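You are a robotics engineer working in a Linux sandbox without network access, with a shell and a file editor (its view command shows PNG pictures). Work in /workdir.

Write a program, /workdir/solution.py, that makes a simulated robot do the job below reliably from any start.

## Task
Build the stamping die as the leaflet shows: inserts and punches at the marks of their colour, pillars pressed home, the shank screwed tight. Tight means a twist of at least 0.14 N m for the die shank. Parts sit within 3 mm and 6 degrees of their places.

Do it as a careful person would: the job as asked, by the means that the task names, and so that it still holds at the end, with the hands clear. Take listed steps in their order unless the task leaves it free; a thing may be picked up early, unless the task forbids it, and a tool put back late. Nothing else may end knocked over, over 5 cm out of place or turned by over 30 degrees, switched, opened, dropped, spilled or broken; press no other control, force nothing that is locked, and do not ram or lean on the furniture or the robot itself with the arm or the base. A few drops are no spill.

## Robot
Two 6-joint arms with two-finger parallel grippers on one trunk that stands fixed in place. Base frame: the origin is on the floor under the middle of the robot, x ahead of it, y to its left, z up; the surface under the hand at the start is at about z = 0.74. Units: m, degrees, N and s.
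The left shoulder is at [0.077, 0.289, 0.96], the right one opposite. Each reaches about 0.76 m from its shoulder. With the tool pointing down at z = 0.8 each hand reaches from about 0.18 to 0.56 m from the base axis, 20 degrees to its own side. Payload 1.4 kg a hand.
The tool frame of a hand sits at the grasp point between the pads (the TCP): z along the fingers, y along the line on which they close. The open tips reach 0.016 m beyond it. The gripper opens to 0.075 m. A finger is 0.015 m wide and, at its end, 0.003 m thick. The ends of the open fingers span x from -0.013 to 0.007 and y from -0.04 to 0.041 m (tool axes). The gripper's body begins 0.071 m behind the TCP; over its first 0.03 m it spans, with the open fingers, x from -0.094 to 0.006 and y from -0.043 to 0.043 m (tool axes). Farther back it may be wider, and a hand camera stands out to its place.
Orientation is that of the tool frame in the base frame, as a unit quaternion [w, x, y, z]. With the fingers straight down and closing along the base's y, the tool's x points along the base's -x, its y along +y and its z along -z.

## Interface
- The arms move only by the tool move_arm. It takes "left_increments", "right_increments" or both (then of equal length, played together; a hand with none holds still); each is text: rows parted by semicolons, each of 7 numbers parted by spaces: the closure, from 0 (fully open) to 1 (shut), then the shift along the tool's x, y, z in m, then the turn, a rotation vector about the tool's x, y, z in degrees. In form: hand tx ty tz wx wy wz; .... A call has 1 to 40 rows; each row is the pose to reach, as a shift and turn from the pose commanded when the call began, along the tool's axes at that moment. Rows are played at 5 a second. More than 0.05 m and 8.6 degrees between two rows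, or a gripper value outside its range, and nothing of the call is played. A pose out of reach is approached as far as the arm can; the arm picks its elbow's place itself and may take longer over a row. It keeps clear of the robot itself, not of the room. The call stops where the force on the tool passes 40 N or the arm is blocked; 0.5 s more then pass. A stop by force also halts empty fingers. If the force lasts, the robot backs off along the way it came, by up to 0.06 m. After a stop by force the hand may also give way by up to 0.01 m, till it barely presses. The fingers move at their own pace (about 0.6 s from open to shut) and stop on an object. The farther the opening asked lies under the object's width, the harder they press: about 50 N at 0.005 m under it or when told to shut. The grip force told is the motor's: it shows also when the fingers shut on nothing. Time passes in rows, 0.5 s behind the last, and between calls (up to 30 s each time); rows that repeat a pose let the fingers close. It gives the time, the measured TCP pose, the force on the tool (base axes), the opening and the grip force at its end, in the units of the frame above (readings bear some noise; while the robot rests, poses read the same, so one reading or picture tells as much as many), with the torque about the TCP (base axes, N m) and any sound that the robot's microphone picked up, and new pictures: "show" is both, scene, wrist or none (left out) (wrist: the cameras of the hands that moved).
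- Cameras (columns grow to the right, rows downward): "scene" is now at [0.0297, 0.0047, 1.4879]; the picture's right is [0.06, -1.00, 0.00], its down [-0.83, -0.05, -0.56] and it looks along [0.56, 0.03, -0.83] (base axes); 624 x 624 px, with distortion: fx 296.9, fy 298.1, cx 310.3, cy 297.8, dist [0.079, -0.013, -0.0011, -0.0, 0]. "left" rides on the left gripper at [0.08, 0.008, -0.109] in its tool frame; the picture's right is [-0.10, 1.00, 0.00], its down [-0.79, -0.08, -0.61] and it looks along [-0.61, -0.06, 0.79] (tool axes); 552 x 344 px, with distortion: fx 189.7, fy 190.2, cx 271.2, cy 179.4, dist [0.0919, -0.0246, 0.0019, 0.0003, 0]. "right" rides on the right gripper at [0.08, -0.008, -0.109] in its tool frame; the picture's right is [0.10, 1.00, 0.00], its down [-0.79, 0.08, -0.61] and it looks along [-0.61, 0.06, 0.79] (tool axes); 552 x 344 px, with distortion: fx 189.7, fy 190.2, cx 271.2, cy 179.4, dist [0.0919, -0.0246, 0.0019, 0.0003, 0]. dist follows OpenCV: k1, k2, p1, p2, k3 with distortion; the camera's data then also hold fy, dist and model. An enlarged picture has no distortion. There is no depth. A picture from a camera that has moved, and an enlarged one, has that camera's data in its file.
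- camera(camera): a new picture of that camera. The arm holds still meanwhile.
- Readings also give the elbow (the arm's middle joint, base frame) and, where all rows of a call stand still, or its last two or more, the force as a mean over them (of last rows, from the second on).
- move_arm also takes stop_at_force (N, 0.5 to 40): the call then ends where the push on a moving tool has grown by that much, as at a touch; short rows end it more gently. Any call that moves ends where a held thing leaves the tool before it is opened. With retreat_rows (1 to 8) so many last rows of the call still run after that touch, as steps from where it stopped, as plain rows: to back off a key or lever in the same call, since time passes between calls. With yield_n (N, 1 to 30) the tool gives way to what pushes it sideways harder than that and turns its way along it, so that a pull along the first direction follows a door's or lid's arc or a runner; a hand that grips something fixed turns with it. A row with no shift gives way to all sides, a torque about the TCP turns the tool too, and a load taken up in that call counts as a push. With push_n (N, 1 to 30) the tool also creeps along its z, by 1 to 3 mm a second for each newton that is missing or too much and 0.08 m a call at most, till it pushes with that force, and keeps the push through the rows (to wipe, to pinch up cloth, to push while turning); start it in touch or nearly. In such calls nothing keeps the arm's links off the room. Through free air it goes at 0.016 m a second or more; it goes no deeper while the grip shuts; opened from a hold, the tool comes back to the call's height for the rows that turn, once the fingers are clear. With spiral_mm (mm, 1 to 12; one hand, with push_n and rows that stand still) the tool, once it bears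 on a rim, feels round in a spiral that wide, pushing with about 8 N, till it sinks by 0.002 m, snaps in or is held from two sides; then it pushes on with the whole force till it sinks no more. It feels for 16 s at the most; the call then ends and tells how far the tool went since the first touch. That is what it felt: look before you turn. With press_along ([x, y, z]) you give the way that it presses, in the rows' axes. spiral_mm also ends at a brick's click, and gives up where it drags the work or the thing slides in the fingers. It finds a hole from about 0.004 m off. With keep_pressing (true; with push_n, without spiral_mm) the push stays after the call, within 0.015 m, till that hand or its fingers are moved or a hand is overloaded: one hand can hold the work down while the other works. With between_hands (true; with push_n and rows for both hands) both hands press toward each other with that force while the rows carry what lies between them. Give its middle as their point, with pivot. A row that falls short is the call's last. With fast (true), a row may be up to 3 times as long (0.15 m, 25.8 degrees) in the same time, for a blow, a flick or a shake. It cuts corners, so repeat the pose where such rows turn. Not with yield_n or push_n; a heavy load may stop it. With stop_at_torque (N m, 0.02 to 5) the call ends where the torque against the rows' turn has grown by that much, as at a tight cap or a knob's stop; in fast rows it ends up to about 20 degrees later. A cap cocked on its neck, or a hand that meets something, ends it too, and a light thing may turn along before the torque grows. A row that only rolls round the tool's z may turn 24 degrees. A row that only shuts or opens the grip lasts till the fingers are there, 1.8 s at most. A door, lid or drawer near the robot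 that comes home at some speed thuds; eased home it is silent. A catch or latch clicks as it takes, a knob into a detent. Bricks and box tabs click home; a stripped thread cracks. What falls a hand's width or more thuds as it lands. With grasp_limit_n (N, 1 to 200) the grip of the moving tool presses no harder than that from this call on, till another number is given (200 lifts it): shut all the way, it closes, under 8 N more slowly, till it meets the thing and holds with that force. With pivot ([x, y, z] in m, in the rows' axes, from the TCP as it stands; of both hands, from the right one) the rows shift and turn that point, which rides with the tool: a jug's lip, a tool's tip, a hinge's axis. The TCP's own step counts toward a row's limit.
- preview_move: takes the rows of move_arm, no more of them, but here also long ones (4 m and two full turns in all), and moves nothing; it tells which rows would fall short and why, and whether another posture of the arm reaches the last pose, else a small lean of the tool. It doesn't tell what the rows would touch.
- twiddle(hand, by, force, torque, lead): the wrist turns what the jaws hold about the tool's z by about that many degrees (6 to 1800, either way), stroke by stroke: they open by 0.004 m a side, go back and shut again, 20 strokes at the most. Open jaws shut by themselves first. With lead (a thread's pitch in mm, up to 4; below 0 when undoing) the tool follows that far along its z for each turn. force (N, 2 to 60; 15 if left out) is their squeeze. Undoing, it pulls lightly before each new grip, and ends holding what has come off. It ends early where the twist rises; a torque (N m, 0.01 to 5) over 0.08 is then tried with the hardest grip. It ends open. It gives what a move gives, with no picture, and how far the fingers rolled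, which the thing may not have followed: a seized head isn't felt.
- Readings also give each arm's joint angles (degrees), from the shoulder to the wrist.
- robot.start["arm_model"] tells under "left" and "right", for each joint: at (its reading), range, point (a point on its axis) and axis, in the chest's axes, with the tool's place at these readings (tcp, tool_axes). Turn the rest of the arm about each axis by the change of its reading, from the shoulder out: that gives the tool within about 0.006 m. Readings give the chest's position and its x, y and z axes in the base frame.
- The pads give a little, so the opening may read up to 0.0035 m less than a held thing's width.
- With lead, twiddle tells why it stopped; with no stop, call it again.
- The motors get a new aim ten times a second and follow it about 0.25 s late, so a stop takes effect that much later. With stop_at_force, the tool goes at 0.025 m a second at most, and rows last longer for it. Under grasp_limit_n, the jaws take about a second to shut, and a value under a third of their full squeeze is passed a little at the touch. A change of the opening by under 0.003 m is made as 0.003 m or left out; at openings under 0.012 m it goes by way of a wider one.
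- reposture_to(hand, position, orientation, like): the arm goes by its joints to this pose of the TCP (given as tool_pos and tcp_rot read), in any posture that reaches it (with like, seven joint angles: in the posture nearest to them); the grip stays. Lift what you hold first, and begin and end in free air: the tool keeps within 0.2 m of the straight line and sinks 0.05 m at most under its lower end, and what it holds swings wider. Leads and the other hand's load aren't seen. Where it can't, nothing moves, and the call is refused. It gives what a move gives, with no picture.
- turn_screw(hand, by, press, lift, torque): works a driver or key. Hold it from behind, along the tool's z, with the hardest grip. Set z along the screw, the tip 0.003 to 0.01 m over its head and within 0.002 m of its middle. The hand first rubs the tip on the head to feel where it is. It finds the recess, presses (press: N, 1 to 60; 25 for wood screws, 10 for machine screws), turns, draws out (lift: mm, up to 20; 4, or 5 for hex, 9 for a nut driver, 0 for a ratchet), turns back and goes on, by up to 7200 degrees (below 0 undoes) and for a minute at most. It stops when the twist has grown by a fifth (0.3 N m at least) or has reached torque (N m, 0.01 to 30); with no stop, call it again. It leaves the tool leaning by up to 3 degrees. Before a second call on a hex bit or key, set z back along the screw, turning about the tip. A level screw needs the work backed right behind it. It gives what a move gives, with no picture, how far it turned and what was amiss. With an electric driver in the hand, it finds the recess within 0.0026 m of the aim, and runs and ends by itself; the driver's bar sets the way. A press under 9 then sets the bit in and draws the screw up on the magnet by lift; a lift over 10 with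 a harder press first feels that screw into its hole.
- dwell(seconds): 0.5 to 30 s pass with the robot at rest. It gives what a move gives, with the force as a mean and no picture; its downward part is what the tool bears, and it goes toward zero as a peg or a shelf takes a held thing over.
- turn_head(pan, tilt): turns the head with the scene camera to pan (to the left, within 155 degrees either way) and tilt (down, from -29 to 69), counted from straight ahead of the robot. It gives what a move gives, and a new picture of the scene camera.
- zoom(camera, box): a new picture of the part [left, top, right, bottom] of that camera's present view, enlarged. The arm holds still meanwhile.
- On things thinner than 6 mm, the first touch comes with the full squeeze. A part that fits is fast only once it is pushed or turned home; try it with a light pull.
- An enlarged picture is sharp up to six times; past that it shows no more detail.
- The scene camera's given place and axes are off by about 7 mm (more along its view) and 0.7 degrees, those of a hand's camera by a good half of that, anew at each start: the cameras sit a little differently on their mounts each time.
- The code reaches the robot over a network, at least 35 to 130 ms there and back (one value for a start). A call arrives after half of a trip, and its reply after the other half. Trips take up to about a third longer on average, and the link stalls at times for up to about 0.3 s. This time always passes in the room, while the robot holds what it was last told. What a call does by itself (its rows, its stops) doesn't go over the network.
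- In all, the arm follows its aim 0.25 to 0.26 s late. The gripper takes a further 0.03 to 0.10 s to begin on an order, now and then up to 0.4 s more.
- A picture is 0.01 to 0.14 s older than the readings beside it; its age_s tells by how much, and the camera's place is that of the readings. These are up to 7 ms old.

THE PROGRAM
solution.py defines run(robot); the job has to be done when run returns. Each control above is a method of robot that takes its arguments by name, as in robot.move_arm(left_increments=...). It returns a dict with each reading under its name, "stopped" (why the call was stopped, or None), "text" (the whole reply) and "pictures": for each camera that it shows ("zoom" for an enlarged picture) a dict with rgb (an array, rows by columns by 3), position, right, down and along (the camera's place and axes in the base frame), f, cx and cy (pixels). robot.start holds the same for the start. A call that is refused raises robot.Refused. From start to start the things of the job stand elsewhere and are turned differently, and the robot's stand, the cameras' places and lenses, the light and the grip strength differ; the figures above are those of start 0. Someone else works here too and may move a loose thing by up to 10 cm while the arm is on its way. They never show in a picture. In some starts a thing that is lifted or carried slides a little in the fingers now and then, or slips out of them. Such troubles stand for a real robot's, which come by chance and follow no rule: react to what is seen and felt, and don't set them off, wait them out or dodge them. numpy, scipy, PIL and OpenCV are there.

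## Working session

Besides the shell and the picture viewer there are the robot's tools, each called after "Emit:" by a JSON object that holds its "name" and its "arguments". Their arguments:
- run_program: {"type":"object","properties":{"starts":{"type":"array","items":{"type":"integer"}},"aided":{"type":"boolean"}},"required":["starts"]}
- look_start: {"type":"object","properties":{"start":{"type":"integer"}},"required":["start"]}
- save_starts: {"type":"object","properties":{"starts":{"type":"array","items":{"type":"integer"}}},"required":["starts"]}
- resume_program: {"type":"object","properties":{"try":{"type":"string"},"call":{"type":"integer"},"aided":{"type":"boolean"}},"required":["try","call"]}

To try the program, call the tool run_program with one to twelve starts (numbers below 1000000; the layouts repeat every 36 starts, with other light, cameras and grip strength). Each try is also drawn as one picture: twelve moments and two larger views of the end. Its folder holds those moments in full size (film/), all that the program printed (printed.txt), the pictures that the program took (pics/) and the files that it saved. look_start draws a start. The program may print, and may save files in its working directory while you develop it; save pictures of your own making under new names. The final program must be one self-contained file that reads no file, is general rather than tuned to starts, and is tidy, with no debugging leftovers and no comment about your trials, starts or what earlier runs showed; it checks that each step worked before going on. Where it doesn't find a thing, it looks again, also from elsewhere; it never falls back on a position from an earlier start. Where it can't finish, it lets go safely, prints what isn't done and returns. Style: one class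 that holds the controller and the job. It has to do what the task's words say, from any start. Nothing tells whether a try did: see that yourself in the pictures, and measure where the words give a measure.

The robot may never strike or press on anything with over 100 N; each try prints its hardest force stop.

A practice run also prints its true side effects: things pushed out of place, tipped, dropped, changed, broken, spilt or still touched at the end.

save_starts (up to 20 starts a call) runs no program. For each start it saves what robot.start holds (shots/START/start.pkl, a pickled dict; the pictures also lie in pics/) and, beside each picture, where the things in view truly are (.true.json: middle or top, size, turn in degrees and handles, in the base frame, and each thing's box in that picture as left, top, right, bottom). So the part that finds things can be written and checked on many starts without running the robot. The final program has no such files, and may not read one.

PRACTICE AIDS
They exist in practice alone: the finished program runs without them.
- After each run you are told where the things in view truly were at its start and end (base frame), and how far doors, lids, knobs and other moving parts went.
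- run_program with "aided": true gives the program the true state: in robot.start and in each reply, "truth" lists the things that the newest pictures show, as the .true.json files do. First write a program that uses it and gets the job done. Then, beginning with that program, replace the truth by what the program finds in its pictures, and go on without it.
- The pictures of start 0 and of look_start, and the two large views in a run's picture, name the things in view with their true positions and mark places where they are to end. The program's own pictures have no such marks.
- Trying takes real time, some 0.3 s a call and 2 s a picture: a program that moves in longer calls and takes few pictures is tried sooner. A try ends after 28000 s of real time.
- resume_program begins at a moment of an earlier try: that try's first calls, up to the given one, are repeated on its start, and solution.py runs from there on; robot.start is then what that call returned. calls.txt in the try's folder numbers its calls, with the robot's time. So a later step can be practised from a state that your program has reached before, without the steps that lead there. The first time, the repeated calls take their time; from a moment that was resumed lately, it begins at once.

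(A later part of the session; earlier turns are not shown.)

```bash
cd /workdir; wc -l src/*; cat src/e_look.py
```

```text
   130 src/a_geometry.py
   264 src/b_shapes.py
   282 src/c_vision.py
   406 src/d_robot.py
   457 src/e_look.py
   420 src/f_handle.py
   280 src/g_job.py
    65 src/h_run.py
  2304 total
    # ---- looking

    def camera(self, name, source):
        """The true pose of a camera, from its given pose or from the joints of its arm."""
        return source @ self.scene_error if name == "scene" else self.tool(name, source) @ self.arms[name].eye

    def look(self, camera, points, margin=0):
        """An enlarged view that takes in the points and a margin round them."""
        lens = self.lenses[camera]
        local = carry(inv(self.camera(camera, self.scene_pose if camera == "scene" else self.joints(camera))), points)
        local = np.vstack([local + [margin, margin, 0], local - [margin, margin, 0]])
        flat = local[:, :2] / np.maximum(local[:, 2:], 20)
        bend = 1 + lens["dist"][0] * np.minimum((flat**2).sum(1, keepdims=True), 1.5)
        size = np.array(lens["rgb"].shape[1::-1])
        pixels = np.clip(lens["f"] * flat * bend + [lens["cx"], lens["cy"]], 0, size)
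        half = size / 2 * np.clip((np.ptp(pixels, axis=0) / size).max() * 1.1, 1 / 6, 1)
        middle = np.clip((pixels.min(0) + pixels.max(0)) / 2, half, size - half)
        box = [int(value) for value in np.r_[middle - half, middle + half].round()]
        picture = self.robot.zoom(camera=camera, box=box)["pictures"]["zoom"]
        if camera == "scene":
            source = camera_pose(picture)
            own = [(PALM, self.tool(hand)) for hand in self.arms]
        else:
            source = inverse(camera, camera_pose(picture) @ inv(self.arms[camera].mount))
            tool = self.tool(camera, source)
            own = [(fingers(self.width(camera)), tool), (Record(solids=PALM.solids[:1]), tool)]
        rgb = np.uint8(np.minimum(picture["rgb"] * self.gains[camera] + 0.5, 255))
        return make_view(rgb, self.camera(camera, source), picture["f"], (picture["cx"], picture["cy"]),
                         camera=camera, source=source, own=own + [CROSSBAR])

    def panorama(self):
        """One sharp view of the bench, pieced together from enlarged scene pictures."""
        tiles = [self.look("scene", outline(560, 470, 0, TABLE, (460, y))) for y in (-340, 120, 580)]
        whole = Record(**vars(tiles[1]))
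        whole.focal, whole.centre = 850.0, np.zeros(2)
        border = project(whole, outline(640, 1420, 0, TABLE, (480, 120)))
        whole.centre = -border.min(0)
        size = tuple(int(value) for value in np.ptp(border, axis=0))
        rgb = np.zeros((*size[::-1], 3), np.uint8)
        for tile in tiles[::2] + tiles[1:2]:
            zoom = whole.focal / tile.focal
            warp = np.c_[zoom * np.eye(2), whole.centre - zoom * tile.centre]
            cv2.warpAffine(tile.rgb, warp, size, rgb, cv2.INTER_LINEAR, cv2.BORDER_TRANSPARENT)
        return make_view(rgb, whole.pose, whole.focal, whole.centre, camera="scene", source=whole.source, own=whole.own)

    def identify(self, view, part, low, high, spread):
        """The best match for a part on the table between two corners; after trouble it may also have fallen over."""
        others = self.obstacles(part) + view.own
        maps = masked_maps(view, others)
        if part.traces:  # it may have rolled to the mat's rim
            maps[0] = np.maximum(maps[0], 0.7 * (1 - maps[main_colour(part.name)]) * (main_colour(part.name) != GREY))
        if view is self.scene:
            maps[ANY] = np.maximum(maps[ANY], view.news) * (view.news >= 0)
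        guesses = [] if part.pose is None else [(part.kind, part.pose)]
        for kind in part.kinds() if self.failures or part.kind in FALLS else [part.kind]:
            found = search([(view, maps)], kind, low, high)
            guesses += [(kind, pose) for score, pose in found[:4] if score > max(0.85 * found[0][0], 0.5)]
        if part is self.shoe:  # its ends look much alike
            guesses += [(kind, pose @ at(yaw=180)) for kind, pose in guesses]
            if part.pose is not None:
                guesses = [(kind, pose) for kind, pose in guesses if pose[:3, 0] @ part.pose[:3, 0] > 0]
        fits = [match(view, maps, kind, pose, others, spread) for kind, pose in guesses]
        good = [fit for fit in fits if fit.merit > 1.15 and self.plausible(view, part, fit)]
        if part.pose is not None and part.kind in (*FALLS, *RACKED) and fits[0].support > 0.38:
            good.append(fits[0])  # seen from low down, a lying part may have no table behind it
        return max(good, key=lambda fit: fit.merit, default=None)

    def plausible(self, view, part, fit):
        """Whether a match is neither a fixture of the bench, nor inside another thing, nor one that proved wrong."""
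        pose = grounded(fit.pose, view)
        if fit.kind in FALLS and self.clutter and read_bench(self.clutter[main_colour(fit.kind)], pose[:3, 3]):
            return False
        if view.camera == "scene" and any(norm(place - pose[:2, 3]) < 12 for place in part.traces[1:]):
            return False
        if part.traces and part.pose is None:
            if self.novelty(fit.kind, pose) <= -0.6 or not in_sight(view.pose, cloud_of(fit.kind, pose, 7)):
                return False
        return not part.traces or self.gap(part, fit.kind, pose) > -3

    def gap(self, part, kind, pose):
        """How far the part, lying so, would be from the other things; negative if it would be in one."""
        return clearance(cloud_of(kind, pose, 5), self.obstacles(part))

    def spot(self, view, part, reach, spread=RESTING):
        """The match for a part near where it is thought to be, turned as little as its symmetry allows."""
        fit = self.identify(view, part, part.pose[:2, 3] - reach, part.pose[:2, 3] + reach, spread)
        if fit:
            turn = max(at(yaw=HANDLING[fit.kind].turns), key=lambda turn: (fit.pose @ turn)[:3, 0] @ part.pose[:3, 0])
            axes = np.kron(np.eye(2), turn[:3, :3])
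            fit.pose, fit.information = fit.pose @ turn, axes.T @ fit.information @ axes
        return fit

    def locate(self, view, parts, low=BENCH[0], high=BENCH[1]):
        """Searches the view for those of the parts whose place is unknown, the clearest matches first."""
        for least in (1.35, 0):
            for part in parts:
                if part.pose is None:
                    fit = self.identify(view, part, low, high, SCENE_SPREAD)
                    if fit and fit.merit > least:
                        part.kind, part.pose = fit.kind, grounded(fit.pose, view)

    def viewpoint(self, hand, point, bearing, tilt, distance):
        """A tool pose from which the hand's camera looks at the point."""
        pose = pointing(bearing_of(point - SHOULDERS[hand]) + bearing, tilt)
        return at(*(point - carry(pose @ self.arms[hand].eye, [distance * unit(np.array([0, -0.35, 1]))])[0])) @ pose

    def visit(self, hand, point, wanted):
        """Brings the hand's camera as near as it can to the wanted bearing, tilt and distance from the point."""
        options = np.array(list(itertools.product(range(-90, 91, 15), range(-40, 41, 10), range(190, 400, 30))))
        points, obstacles = self.hand_skin(hand), self.obstacles()
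        for option in options[np.argsort(norm((options - wanted) / [30, 15, 50], axis=1))]:
            pose = self.viewpoint(hand, point, *option)
            joints = self.joints_for(hand, pose)
            if (slack(joints) > 5 and in_sight(pose @ self.arms[hand].eye, point + outline(24, 24, 12))
                    and self.room(hand, joints, points, obstacles, TABLE + 40) > 22):
                self.travel(hand, pose)
                return True
        return False

    # ---- learning the errors of arms and cameras

    def learn_eye(self, hand):
        """Finds the hand's camera relative to the fingers that it sees."""
        arm, bodies = self.arms[hand], [(fingers(self.width(hand)), self.tool(hand))]
        view = self.look(hand, carry(self.tool(hand), outline(40, 110, 0, 0)))
        fit = align(view, bodies, [], view.pose, (4, 4, 4, 0.4, 0.4, 0.4))
        if fit.support > 0.5:
            arm.eye = inv(self.tool(hand)) @ inv(fit.move) @ self.tool(hand) @ arm.eye
        return fit.support > 0.5

    def note(self, view, part, fit):
        """Keeps a match, if there is one, as a sighting for the calibration."""
        if fit is None:
            return
        covariance = inv(fit.information + 1e-3 * np.eye(6)) + np.diag(np.square([0.7, 0.7, 0.7, 0.2, 0.2, 0.2]))
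        self.sightings.append(Record(camera=view.camera, source=view.source, part=self.parts.index(part),
                                     seen=inv(view.pose) @ fit.pose, weight=np.linalg.cholesky(inv(covariance)).T))

    def misfit(self, sighting):
        """How far a sighting is from the part's pose, in units of its uncertainty."""
        seen = self.camera(sighting.camera, sighting.source) @ sighting.seen
        return sighting.weight @ vector_of(inv(seen) @ self.parts[sighting.part].pose)

    def adjust(self):
        """Fits the errors of joints, tools and scene camera, and the sighted parts' places, to all sightings."""
        sighted = sorted({sighting.part for sighting in self.sightings})
        spread = np.r_[2 * (BASE_SPREAD + JOINT_SPREAD + TIP_SPREAD), 5, 5, 8, 0.6, 0.6, 0.6]
        places = {index: self.parts[index].pose for index in sighted}

        def misfits(values):
            for (hand, arm), (base, joints, tip) in zip(self.arms.items(), values[:36].reshape(2, 3, 6)):
                middle = at(*SHOULDERS[hand] + MIDFIELD)
                moved = forward(hand, inverse(hand, middle @ pointing(0, 0)) + joints)
                arm.base = middle @ motion(base + BASE_LEAN) @ at(*-moved[:3, 3])
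                arm.offsets, arm.tip = joints, motion(tip)
            self.scene_error = motion(values[36:42])
            for index, (x, y, yaw) in zip(sighted, values[42:].reshape(-1, 3)):
                self.parts[index].pose = places[index] @ at(x, y, yaw=yaw)
            return np.concatenate([values[:42] / spread, *map(self.misfit, self.sightings)])

        misfits(least_squares(misfits, np.zeros(42 + 3 * len(sighted)), loss="soft_l1", f_scale=2, ftol=1e-4).x)

    def sight_landmarks(self, hand, overview):
        """Looks with a hand at the shoe from three sides, and at a far and a near thing to its own side."""
        self.use(hand)
        shoulder, plan = SHOULDERS[hand][:2], [(self.shoe, 0, 0), (self.shoe, -60, 10), (self.shoe, 60, -10)]
        loose = [part for part in self.known() if part.kind in LOOSE]
        for place, tilt in ((shoulder + (480, 0), 25), (shoulder * (1, 1.5) + (250, 0), 0)):
            part = min(loose, key=lambda part: norm(part.pose[:2, 3] - place) - 3 * HANDLING[part.kind].width)
            self.note(overview, part, self.spot(overview, part, 15, SCENE_SPREAD))
            plan.append((part, 0, tilt))
        knows_eye = False
        for part, bearing, tilt in plan:
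            seen = any(sighting.camera == hand for sighting in self.sightings)
            if self.visit(hand, part.pose[:3, 3], (bearing, tilt, 220 if seen else 280)):
                knows_eye = knows_eye or self.learn_eye(hand)
                view = self.look(hand, corners_of([body(part)]), 20 if seen else 45)
                reach, spread = (20, (4, 4, 5, 1, 1, 3)) if seen else (60, (6, 6, 12, 3, 3, 4))
                self.note(view, part, self.spot(view, part, reach, spread))
                self.adjust()
        if not knows_eye:
            raise Trouble(f"the {hand} fingers are not seen")

    def weed_sightings(self):
        """Forgets the sightings of things that have been moved meanwhile, and then those that do not fit the rest."""
        self.use(None)
        view = self.panorama()
        for first in [sighting for sighting in self.sightings if sighting.camera == "scene"]:
            pose = view.pose @ first.seen
            fit = match(view, view.colours, self.parts[first.part].kind, pose, view.own, SCENE_SPREAD)
            if fit.merit < 1 or norm((grounded(fit.pose, view) - grounded(pose, view))[:3, 3]) > 2.5:
                self.sightings = [sighting for sighting in self.sightings if sighting.part != first.part]
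        self.adjust()
        self.sightings = [sighting for sighting in self.sightings if norm(self.misfit(sighting)) < 6]
        self.adjust()

    def calibrate(self, overview):
        """Learns the errors of both arms and of the scene camera from what they all see."""
        self.note(overview, self.shoe, self.spot(overview, self.shoe, 15, SCENE_SPREAD))
        for hand in self.arms:
            self.sight_landmarks(hand, overview)
        self.weed_sightings()
        if any(sum(sighting.camera == hand for sighting in self.sightings) < 3 for hand in self.arms):
            raise Trouble("the arms could not be calibrated")

    # ---- taking stock

    def read_rack(self, view, guess):
        """The match of a full rack near a guess, with each part at the place that its colours suit best."""
        kinds, racks = ("pillar", *RACKED), guess @ at(np.arange(-150.0, 151, 3))
        slots = at(np.array(RACK_PLACES, float), z=np.array([[RACKED[kind]] for kind in kinds]))
        scores = np.stack([likeness(view, view.colours, SHAPES[kind], racks[:, None] @ row)
                           for kind, row in zip(kinds, slots)], 1)
        choices = [linear_sum_assignment(table, maximize=True) for table in scores]
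        best = np.argmax([table[choice].sum() for table, choice in zip(scores, choices)])
        rack, slots = racks[best], slots[choices[best]]
        bodies = [(SHAPES["rack"], rack)] + [(SHAPES[kind], rack @ slot) for kind, slot in zip(kinds, slots)]
        fit = align(view, bodies, view.own, rack, (3, 3, 5, 0.7, 0.7, 1))
        fit.pose = grounded(fit.move @ rack, view)
        fit.parts = [Part(kind, fit.pose @ slot, "racked") for kind, slot in zip(kinds, slots)]
        return fit

    def find_rack(self, view):
        """Takes for the rack the likeliest grey bar in which its parts are seen to stand."""
        maps = masked_maps(view, self.obstacles() + view.own)
        for _, guess in search([(view, maps)], "rack", *BENCH):
            fit = self.read_rack(view, grounded(match(view, maps, "rack", guess, view.own, SCENE_SPREAD).pose, view))
            if fit.support > 0.55:
                self.rack.pose = fit.pose
                self.parts += fit.parts
                return
        raise Trouble("the rack is not to be seen")

    def read_marks(self, view):
        """Tells the station of each colour from the marks on the shoe."""
        patches = carry(self.shoe.pose @ at(np.array(STATIONS, float), MARK_ROW, 24), outline(8, 3, 0))
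        shares = [read_maps(view.colours, COLOURS.index(colour), project(view, patches)).mean(1) for colour in MARKS]
        rows, columns = linear_sum_assignment(shares, maximize=True)
        self.stations = {MARKS[row]: STATIONS[column] for row, column in zip(rows, columns)}
        return np.array(shares)[rows, columns].min()

    def map_mat(self, view):
        """Maps the colours of things that are none of the job's, and how far each place is from the mat's edge."""
        axes = [np.arange(low, high, GRID) for low, high in zip(*BENCH)]
        pixels = project(view, np.stack(np.meshgrid(*axes, [TABLE], indexing="ij"), -1)[:, :, 0])
        strange = (view.colours > 0.5) & ~cover(view, self.obstacles() + view.own, 10)
        self.clutter = [cv2.dilate(np.uint8(read_maps(strange, colour, pixels) & inside(view, pixels)), None)
                        for colour in range(len(COLOURS))]
        movable = cover(view, [body(part) for part in self.known() if part.state == "loose"], 10)
        mat = read_maps(((view.colours[0] > 0.5) | movable)[None], 0, pixels) & inside(view, pixels)
        mat = cv2.medianBlur(mat.astype(np.uint8), 3)
        _, regions, sizes, _ = cv2.connectedComponentsWithStats(mat, connectivity=4)
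        mat = np.pad(regions[1:-1, 1:-1] == 1 + sizes[1:, cv2.CC_STAT_AREA].argmax(), 1)
        self.mat = GRID * cv2.distanceTransform(mat.astype(np.uint8), cv2.DIST_L2, 3)

    def inland(self, points):
        return read_bench(self.mat, points).min(-1)

    def seek(self, parts):
        """Looks for missing parts with the hands' cameras, first where the scene camera cannot see."""
        behind = self.shoe.pose[:2, 3] + (110, 0)
        for place in [(175, y) for y in range(-480, 760, 200)] + [behind + (0, y) for y in (-90, 90)]:
            if all(part.pose is not None for part in parts):
                break
            hand = "left" if place[1] > 0 else "right"
            self.use(hand)
            if self.visit(hand, np.r_[place, TABLE], (0, 0, 280)):
                view = self.look(hand, outline(200, 320, 0, TABLE, place))
                self.locate(view, parts, np.subtract(place, (70, 130)), np.add(place, (70, 130)))

    def take_stock(self, view):
        """Finds anew the loose things that the view does not show where they were."""
        loose = [part for part in self.parts if part.state in ("loose", "propped") and part is not self.shoe]
        for part in loose:
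            doubtful = part.pose is not None and not part.just_seen
            if doubtful and (part.state == "propped" or not self.confirm(view, part)):
                part.lose(part.pose)
            part.just_seen = False
        self.compare(view)
        self.locate(view, loose)

    def compare(self, view):
        """Maps where the scene is as it was before a part was lost (-1), and where it differs unexplained (1)."""
        now = Record(smooth=view.smooth, things=[(part.kind, part.pose) for part in self.known()])
        if not any(part.traces for part in self.parts if part.state != "fitted"):
            self.before = now

        def only(first, second):
            return [(SHAPES[kind], pose) for kind, pose in first.things if not any(
                kind == other and np.abs((pose - place) * [40, 40, 40, 1]).max() < 4 for other, place in second.things)]

        difference = np.abs(view.smooth - cv2.resize(self.before.smooth, view.rgb.shape[1::-1])).max(2)
        changed = cv2.medianBlur(np.uint8(difference > 0.17 * np.median(view.smooth[..., 1])), 5)
        changed = cv2.morphologyEx(changed, cv2.MORPH_CLOSE, np.ones((7, 7), np.uint8))
        explained = cover(view, only(self.before, now), 13) | cover(view, only(now, self.before) + view.own, 4)
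        view.news = np.where(explained, 0, 2 * np.float32(changed) - 1)
        self.scene = view

    def confirm(self, view, part):
        """Whether the view bears out a part's pose, or at least cannot tell."""
        others = self.obstacles(part) + view.own
        if hidden(corners_of([body(part)]), view.pose[:3, 3], others, 0).mean() > 0.15:
            return True
        fit = match(view, masked_maps(view, others), part.kind, part.pose, others, SCENE_SPREAD)
        part.pose = grounded(fit.pose, view)
        return fit.merit > 1.2

    def check_ground(self, hand, point):
        """Makes sure that nothing unknown stands round the point of the bench that the hand goes down to."""
        disc = [(x, y, TABLE + 12) for x, y in itertools.product(range(-60, 61, 4), repeat=2) if np.hypot(x, y) < 60]
        ground = point * [1, 1, 0] + disc
        view = self.look(hand, ground)
        known = cover(view, self.obstacles() + view.own, int(8 * view.focal / norm(point - view.pose[:3, 3])))
        pixels = project(view, ground)
        odd = read_maps(((view.colours[0] < 0.5) & ~known)[None], 0, pixels) & inside(view, pixels)
        if np.sum(odd & (self.inland(ground[:, None]) > 30)) > 8:
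            raise Trouble("something new is in the way")

    def survey(self):
        """Finds everything on the bench, and calibrates on the way."""
        self.sightings = []
        self.adjust()
        self.turn_head(self.random.uniform(-4, 4) * self.failures)
        self.calibrate(self.overlook())
        view = self.overlook()
        if self.read_marks(view) < 0.5:
            raise Trouble("the marks on the shoe cannot be read")
        self.map_mat(view)
        self.seek(self.parts)
        self.compare(view)

    def overlook(self):
        """Finds all that the scene camera shows, from scratch."""
        self.use(None)
        view = self.panorama()
        self.parts = [part for part in self.parts if part.state != "racked"]
        for part in self.parts:
            part.pose = None
        self.locate(view, [self.leaflet])
        self.find_rack(view)
        self.locate(view, self.parts)
        if self.shoe.pose is None:
            raise Trouble("the shoe is not to be seen")
        return view

    def turn_head(self, pan):
        self.reading = self.robot.turn_head(pan=pan, tilt=55)
        self.scene_pose = camera_pose(self.reading["pictures"]["scene"])

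    # ---- finding a part that fell

    def novelty(self, kind, pose):
        """How far the changes in the scene speak for (1) or against (-1) a part that lies so."""
        view, cloud = self.scene, cloud_of(kind, pose, 7)
        pixels = project(view, cloud)
        shown = inside(view, pixels) & ~hidden(cloud, view.pose[:3, 3], self.obstacles(), -1)
        return read_maps(view.news[None], 0, pixels)[shown].sum() / max(shown.sum(), 0.4 * len(cloud))

    def leads(self, part):
        """The places at which to look for a lost part: the largest changes in the scene, and its traces."""
        view, places = self.scene, []
        new = cv2.morphologyEx(np.uint8(view.news > 0), cv2.MORPH_OPEN, np.ones((7, 7), np.uint8))
        _, _, sizes, middles = cv2.connectedComponentsWithStats(new)
        rays = np.c_[(middles - view.centre) / view.focal, np.ones(len(middles))] @ view.pose[:3, :3].T
        blobs = (view.pose[:3, 3] + rays * (TABLE + 25 - view.pose[2, 3]) / rays[:, 2:])[:, :2]
        areas = sizes[:, cv2.CC_STAT_AREA] * (norm(blobs - part.traces[0], axis=1) < 700)
        largest = [blobs[index] for index in 1 + np.argsort(-areas[1:])[:2] if areas[index] > 150]
        for place in largest[:1] + part.traces[:1] + largest[1:] + part.traces[-1:]:
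            if all(norm(place - other) > 50 for other in places):
                places.append(place)
        return places

    def heights(self, places, radius):
        """How high the known things stand within a radius of each place."""
        cloud = np.vstack([cloud_of(part.kind, part.pose, 10) for part in self.known() if part is not self.leaflet])
        return np.array([cloud[norm(cloud[:, :2] - place[:2], axis=1) < radius, 2].max(initial=TABLE)
                         for place in places])

    def rests(self, places, part):
        """The places at each height at which the part could lie on the things there, or stick in them."""
        size = np.ptp(corners_of([(SHAPES[part.name], at())]), axis=0).max()
        under, beside = (self.heights(places, radius)[:, None] for radius in (7, size / 2 + 7))
        levels = np.arange(TABLE, beside.max() + 6, 6)
        sunk = HANDLING[part.name].rise - HOVER + 3
        rows, columns = np.nonzero((levels > under - sunk) & (levels < beside + 6))
        return np.c_[places[rows, :2], levels[columns]]

    def circle(self, hand, place):
        """Views of a place from three sides, with the camera's pose corrected by the die if that is near."""
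        self.use(hand)
        self.set_opening(hand, OPEN)
        point, views = np.r_[place, min(self.heights(place[None], 40)[0], TABLE + 70) + 15], []
        for bearing in np.array([-60, 0, 60]) + self.random.uniform(-20, 20):
            if self.visit(hand, point, (bearing, 0, 280)):
                views.append(self.look(hand, outline(260, 260, 0, point[2], place)))
        for view in views if norm(place - self.shoe.pose[:2, 3]) < 150 else []:
            fit = align(view, [body(part) for part in self.assembly()], view.own, self.shoe.pose @ at(z=40), DIE_SPREAD)
            if fit.support > 0.4:
                view.pose = inv(fit.move) @ view.pose
        return views

    def sight(self, view, part):
        """The view with maps of its colours and edges in which the known things say little for the part."""
        colour, maps = main_colour(part.name), view.colours.copy()
        for other in sorted(self.known(), key=lambda other: other.pose[2, 3]):
            mask = cover(view, [body(other)])
            maps[colour, mask] = view.colours[colour, mask] * (0.5 if colour in (main_colour(other.kind), ANY) else 1)
        maps[0] = np.maximum(maps[0], 1 - maps[colour])
        maps[:, cover(view, view.own)] = 0.4
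        novel = np.ones(maps.shape[1:], np.float32)
        if view is self.scene:
            novel = 0.7 + 0.3 * view.news - 0.4 * (view.news < 0)
            maps[0], maps[1:] = 1, novel
        for pixel in project(view, visible_edges(view, self.obstacles(), view.own)[:, :3]):
            cv2.circle(novel, pixel.round().astype(int), 2, 0.25, -1)
        view.soft = np.stack([2 * cv2.GaussianBlur(layer * novel, (0, 0), 2.0) for layer in view.edges])
        return view, maps

    def verify(self, sights, part, kind, pose, spread):
        """Aligns a part, lying so, with several views at once, and rates it by those that show it."""
        known = self.obstacles()
        for leeway in np.outer((1, 0.4), spread):
            fits = [match(view, maps, kind, pose, known + view.own, leeway) for view, maps in sights]
            weights = [fit.information * fit.support + 1e-3 * np.eye(6) for fit in fits]
            pose = pose @ motion(np.linalg.solve(sum(weights), sum(
                weight @ vector_of(inv(pose) @ fit.pose) for weight, fit in zip(weights, fits))))
        cloud = cloud_of(kind, pose, 7)
        shown = [np.mean(inside(view, project(view, cloud)) & ~hidden(cloud, view.pose[:3, 3], known + view.own, -1))
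                 for view, _ in sights]
        merit = np.average([fit.merit for fit in fits] + [0.9], weights=[*np.maximum(np.subtract(shown, 0.2), 0), 0.35])
        merit += 0.3 * self.novelty(kind, pose) - 0.04 * np.log1p(slant(pose) / 5)
        merit -= 0.05 * sum(norm(place - pose[:2, 3]) < 12 for place in part.traces[1:])
        flat = kind in part.kinds() and abs(pose[2, 3] - TABLE) < 8 and slant(pose) < 8
        if flat and self.gap(part, kind, levelled(pose)) > -2:
            return Record(kind=kind, pose=levelled(pose), state="loose", merit=merit + 0.08)
        return Record(kind=kind, pose=pose, state="propped", merit=merit)

    def fallen_fits(self, views, part, place):
        """Matches for a part near a place: flat on the table, or on other things, leaning or sticking in them."""
        sights = [self.sight(view, part) for view in views]
        for view in views:
            fit = self.identify(view, part, place - 130, place + 130, RESTING)
            if fit:
                yield self.verify(sights, part, fit.kind, grounded(fit.pose, view), RESTING)
        wider = sights + [self.sight(self.scene, part)]
        for kind in dict.fromkeys([part.name] + part.kinds()) if views else []:
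            for _, pose in search(wider, kind, place - 90, place + 90, lambda places: self.rests(places, part))[:4]:
                yield self.verify(sights, part, kind, pose, (3, 3, 3, 6, 6, 6))

    def find_fallen(self, part):
        """Follows the leads to a lost part until it is seen clearly; gives the best match, or None."""
        fits = []
        for place in self.leads(part):
            fits += self.fallen_fits(self.circle(self.nearest_hand(at(*place)), place), part, place)
            if any(fit.merit > 1.45 for fit in fits):
                break
        return max((fit for fit in fits if fit.merit > 1.15), key=lambda fit: fit.merit, default=None)
```

```bash
cd /workdir; cat src/h_run.py; cat dev/cfg.py; cat dev/off.py
```

```text
    # ---- the whole job

    def review(self):
        """Finds the die and all loose parts anew in the scene camera's view."""
        self.use(None)
        view = self.panorama()
        fit = align(view, [body(part) for part in self.assembly()], view.own, self.shoe.pose, SCENE_SPREAD)
        if fit.support > 0.5:
            self.place_die(grounded(fit.move @ self.shoe.pose, view))
        else:
            fit = self.spot(view, self.shoe, 130, SCENE_SPREAD)
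            if fit:
                self.place_die(grounded(fit.pose, view))
        self.take_stock(view)

    def free_hands(self):
        """Puts back what the hands hold and takes them out of the way."""
        for hand, arm in self.arms.items():
            if arm.lost:
                self.regain(hand)
            part = arm.held
            if part and part is not self.shoe and not self.holds(hand):
                part.lose(self.tool(hand) @ arm.grip)
                arm.held = None
            elif part is self.shoe or part and (part.state == "fitted" or "snap" in self.heard):
                part.state = "loose" if part is self.shoe else "fitted"
                self.release(hand, 25)
            elif part:
                arm.snags += 1
                (self.put_away if arm.snags <= 3 else self.let_go)(hand)
            if arm.opening == 0:
                self.lean(hand, np.zeros(3))
                if self.width(hand) > 2:
                    self.set_opening(hand, self.width(hand) + 2 * SLACK)
            if self.tool(hand)[2, 3] < TABLE + 200:
                self.withdraw(hand)
        self.use(None)

    def attempt(self, step, *arguments):
        """Does a step; after trouble it clears the hands, looks again and starts the step anew."""
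        for self.failures in range(TRIES):
            try:
                if self.failures:
                    self.free_hands()
                    if self.mat is not None:
                        self.review()
                step(*arguments)
                return True
            except (Trouble, self.robot.Refused, ValueError) as trouble:
                print(f"Trouble: {trouble}.")
        return False

    def build(self):
        """Does the leaflet's steps in their order, clears the hands and tells what is not done."""
        steps = [("finding the parts", self.survey), ("placing the shoe", self.bring_shoe),
                 *[(kind, self.fit_part, count) for count, kind in enumerate(ORDER)],
                 ("tightening the shank", self.tighten)]
        while steps and self.attempt(*steps[0][1:]):
            steps.pop(0)
        self.attempt(self.free_hands)
        print("Not done: " + ", ".join(step[0] for step in steps) if steps else "The die is built.")


def run(robot):
    DieBuilder(robot).build()
def main(b):
    import os
    n=int(os.getcwd().split('start')[-1])
    if n in (199,90,92): G.drops={k:'lift' for k in ('pillar','shank',PUNCHES[n%4],'grey punch')}
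    b.build()
import sys,pickle
sys.path.insert(0,'/workdir/dev')
from lib import *
def load(run,state,call=None):
    b=DieBuilder.__new__(DieBuilder); vars(b).update(pickle.load(open(f'/workdir/runs/{run}/state_{state}.pkl','rb')))
    inflate(b)
    if call:
        L=pickle.load(open(f'/workdir/runs/{run}/log.pkl','rb'))['log']; b.reading=[d for d in L if d['n']<=call and 'left_tool_pos' in d][-1]
    return b
def why(b,hand,joints,points,obstacles,floor=TABLE):
    arm=b.arms[hand]; chain=arm.base@np.array(frames(hand,np.atleast_2d(joints)+arm.offsets)); cloud=carry(chain[-1]@arm.tip,points)
    fore=carry(chain[2],np.linspace([-60,0,60],LINKS[3],8)); aims=forward(hand,joints)
    return np.array([clearance(cloud,obstacles),clearance(cloud[:,len(PALM_SKIN):],[CROSSBAR]),clearance(fore,obstacles,65)-40,clearance(carry(aims,HULL),[TRUNK]),cloud[...,2].min()-floor,cloud[:,:len(PALM_SKIN),2].min()-TABLE]).round(1)
```

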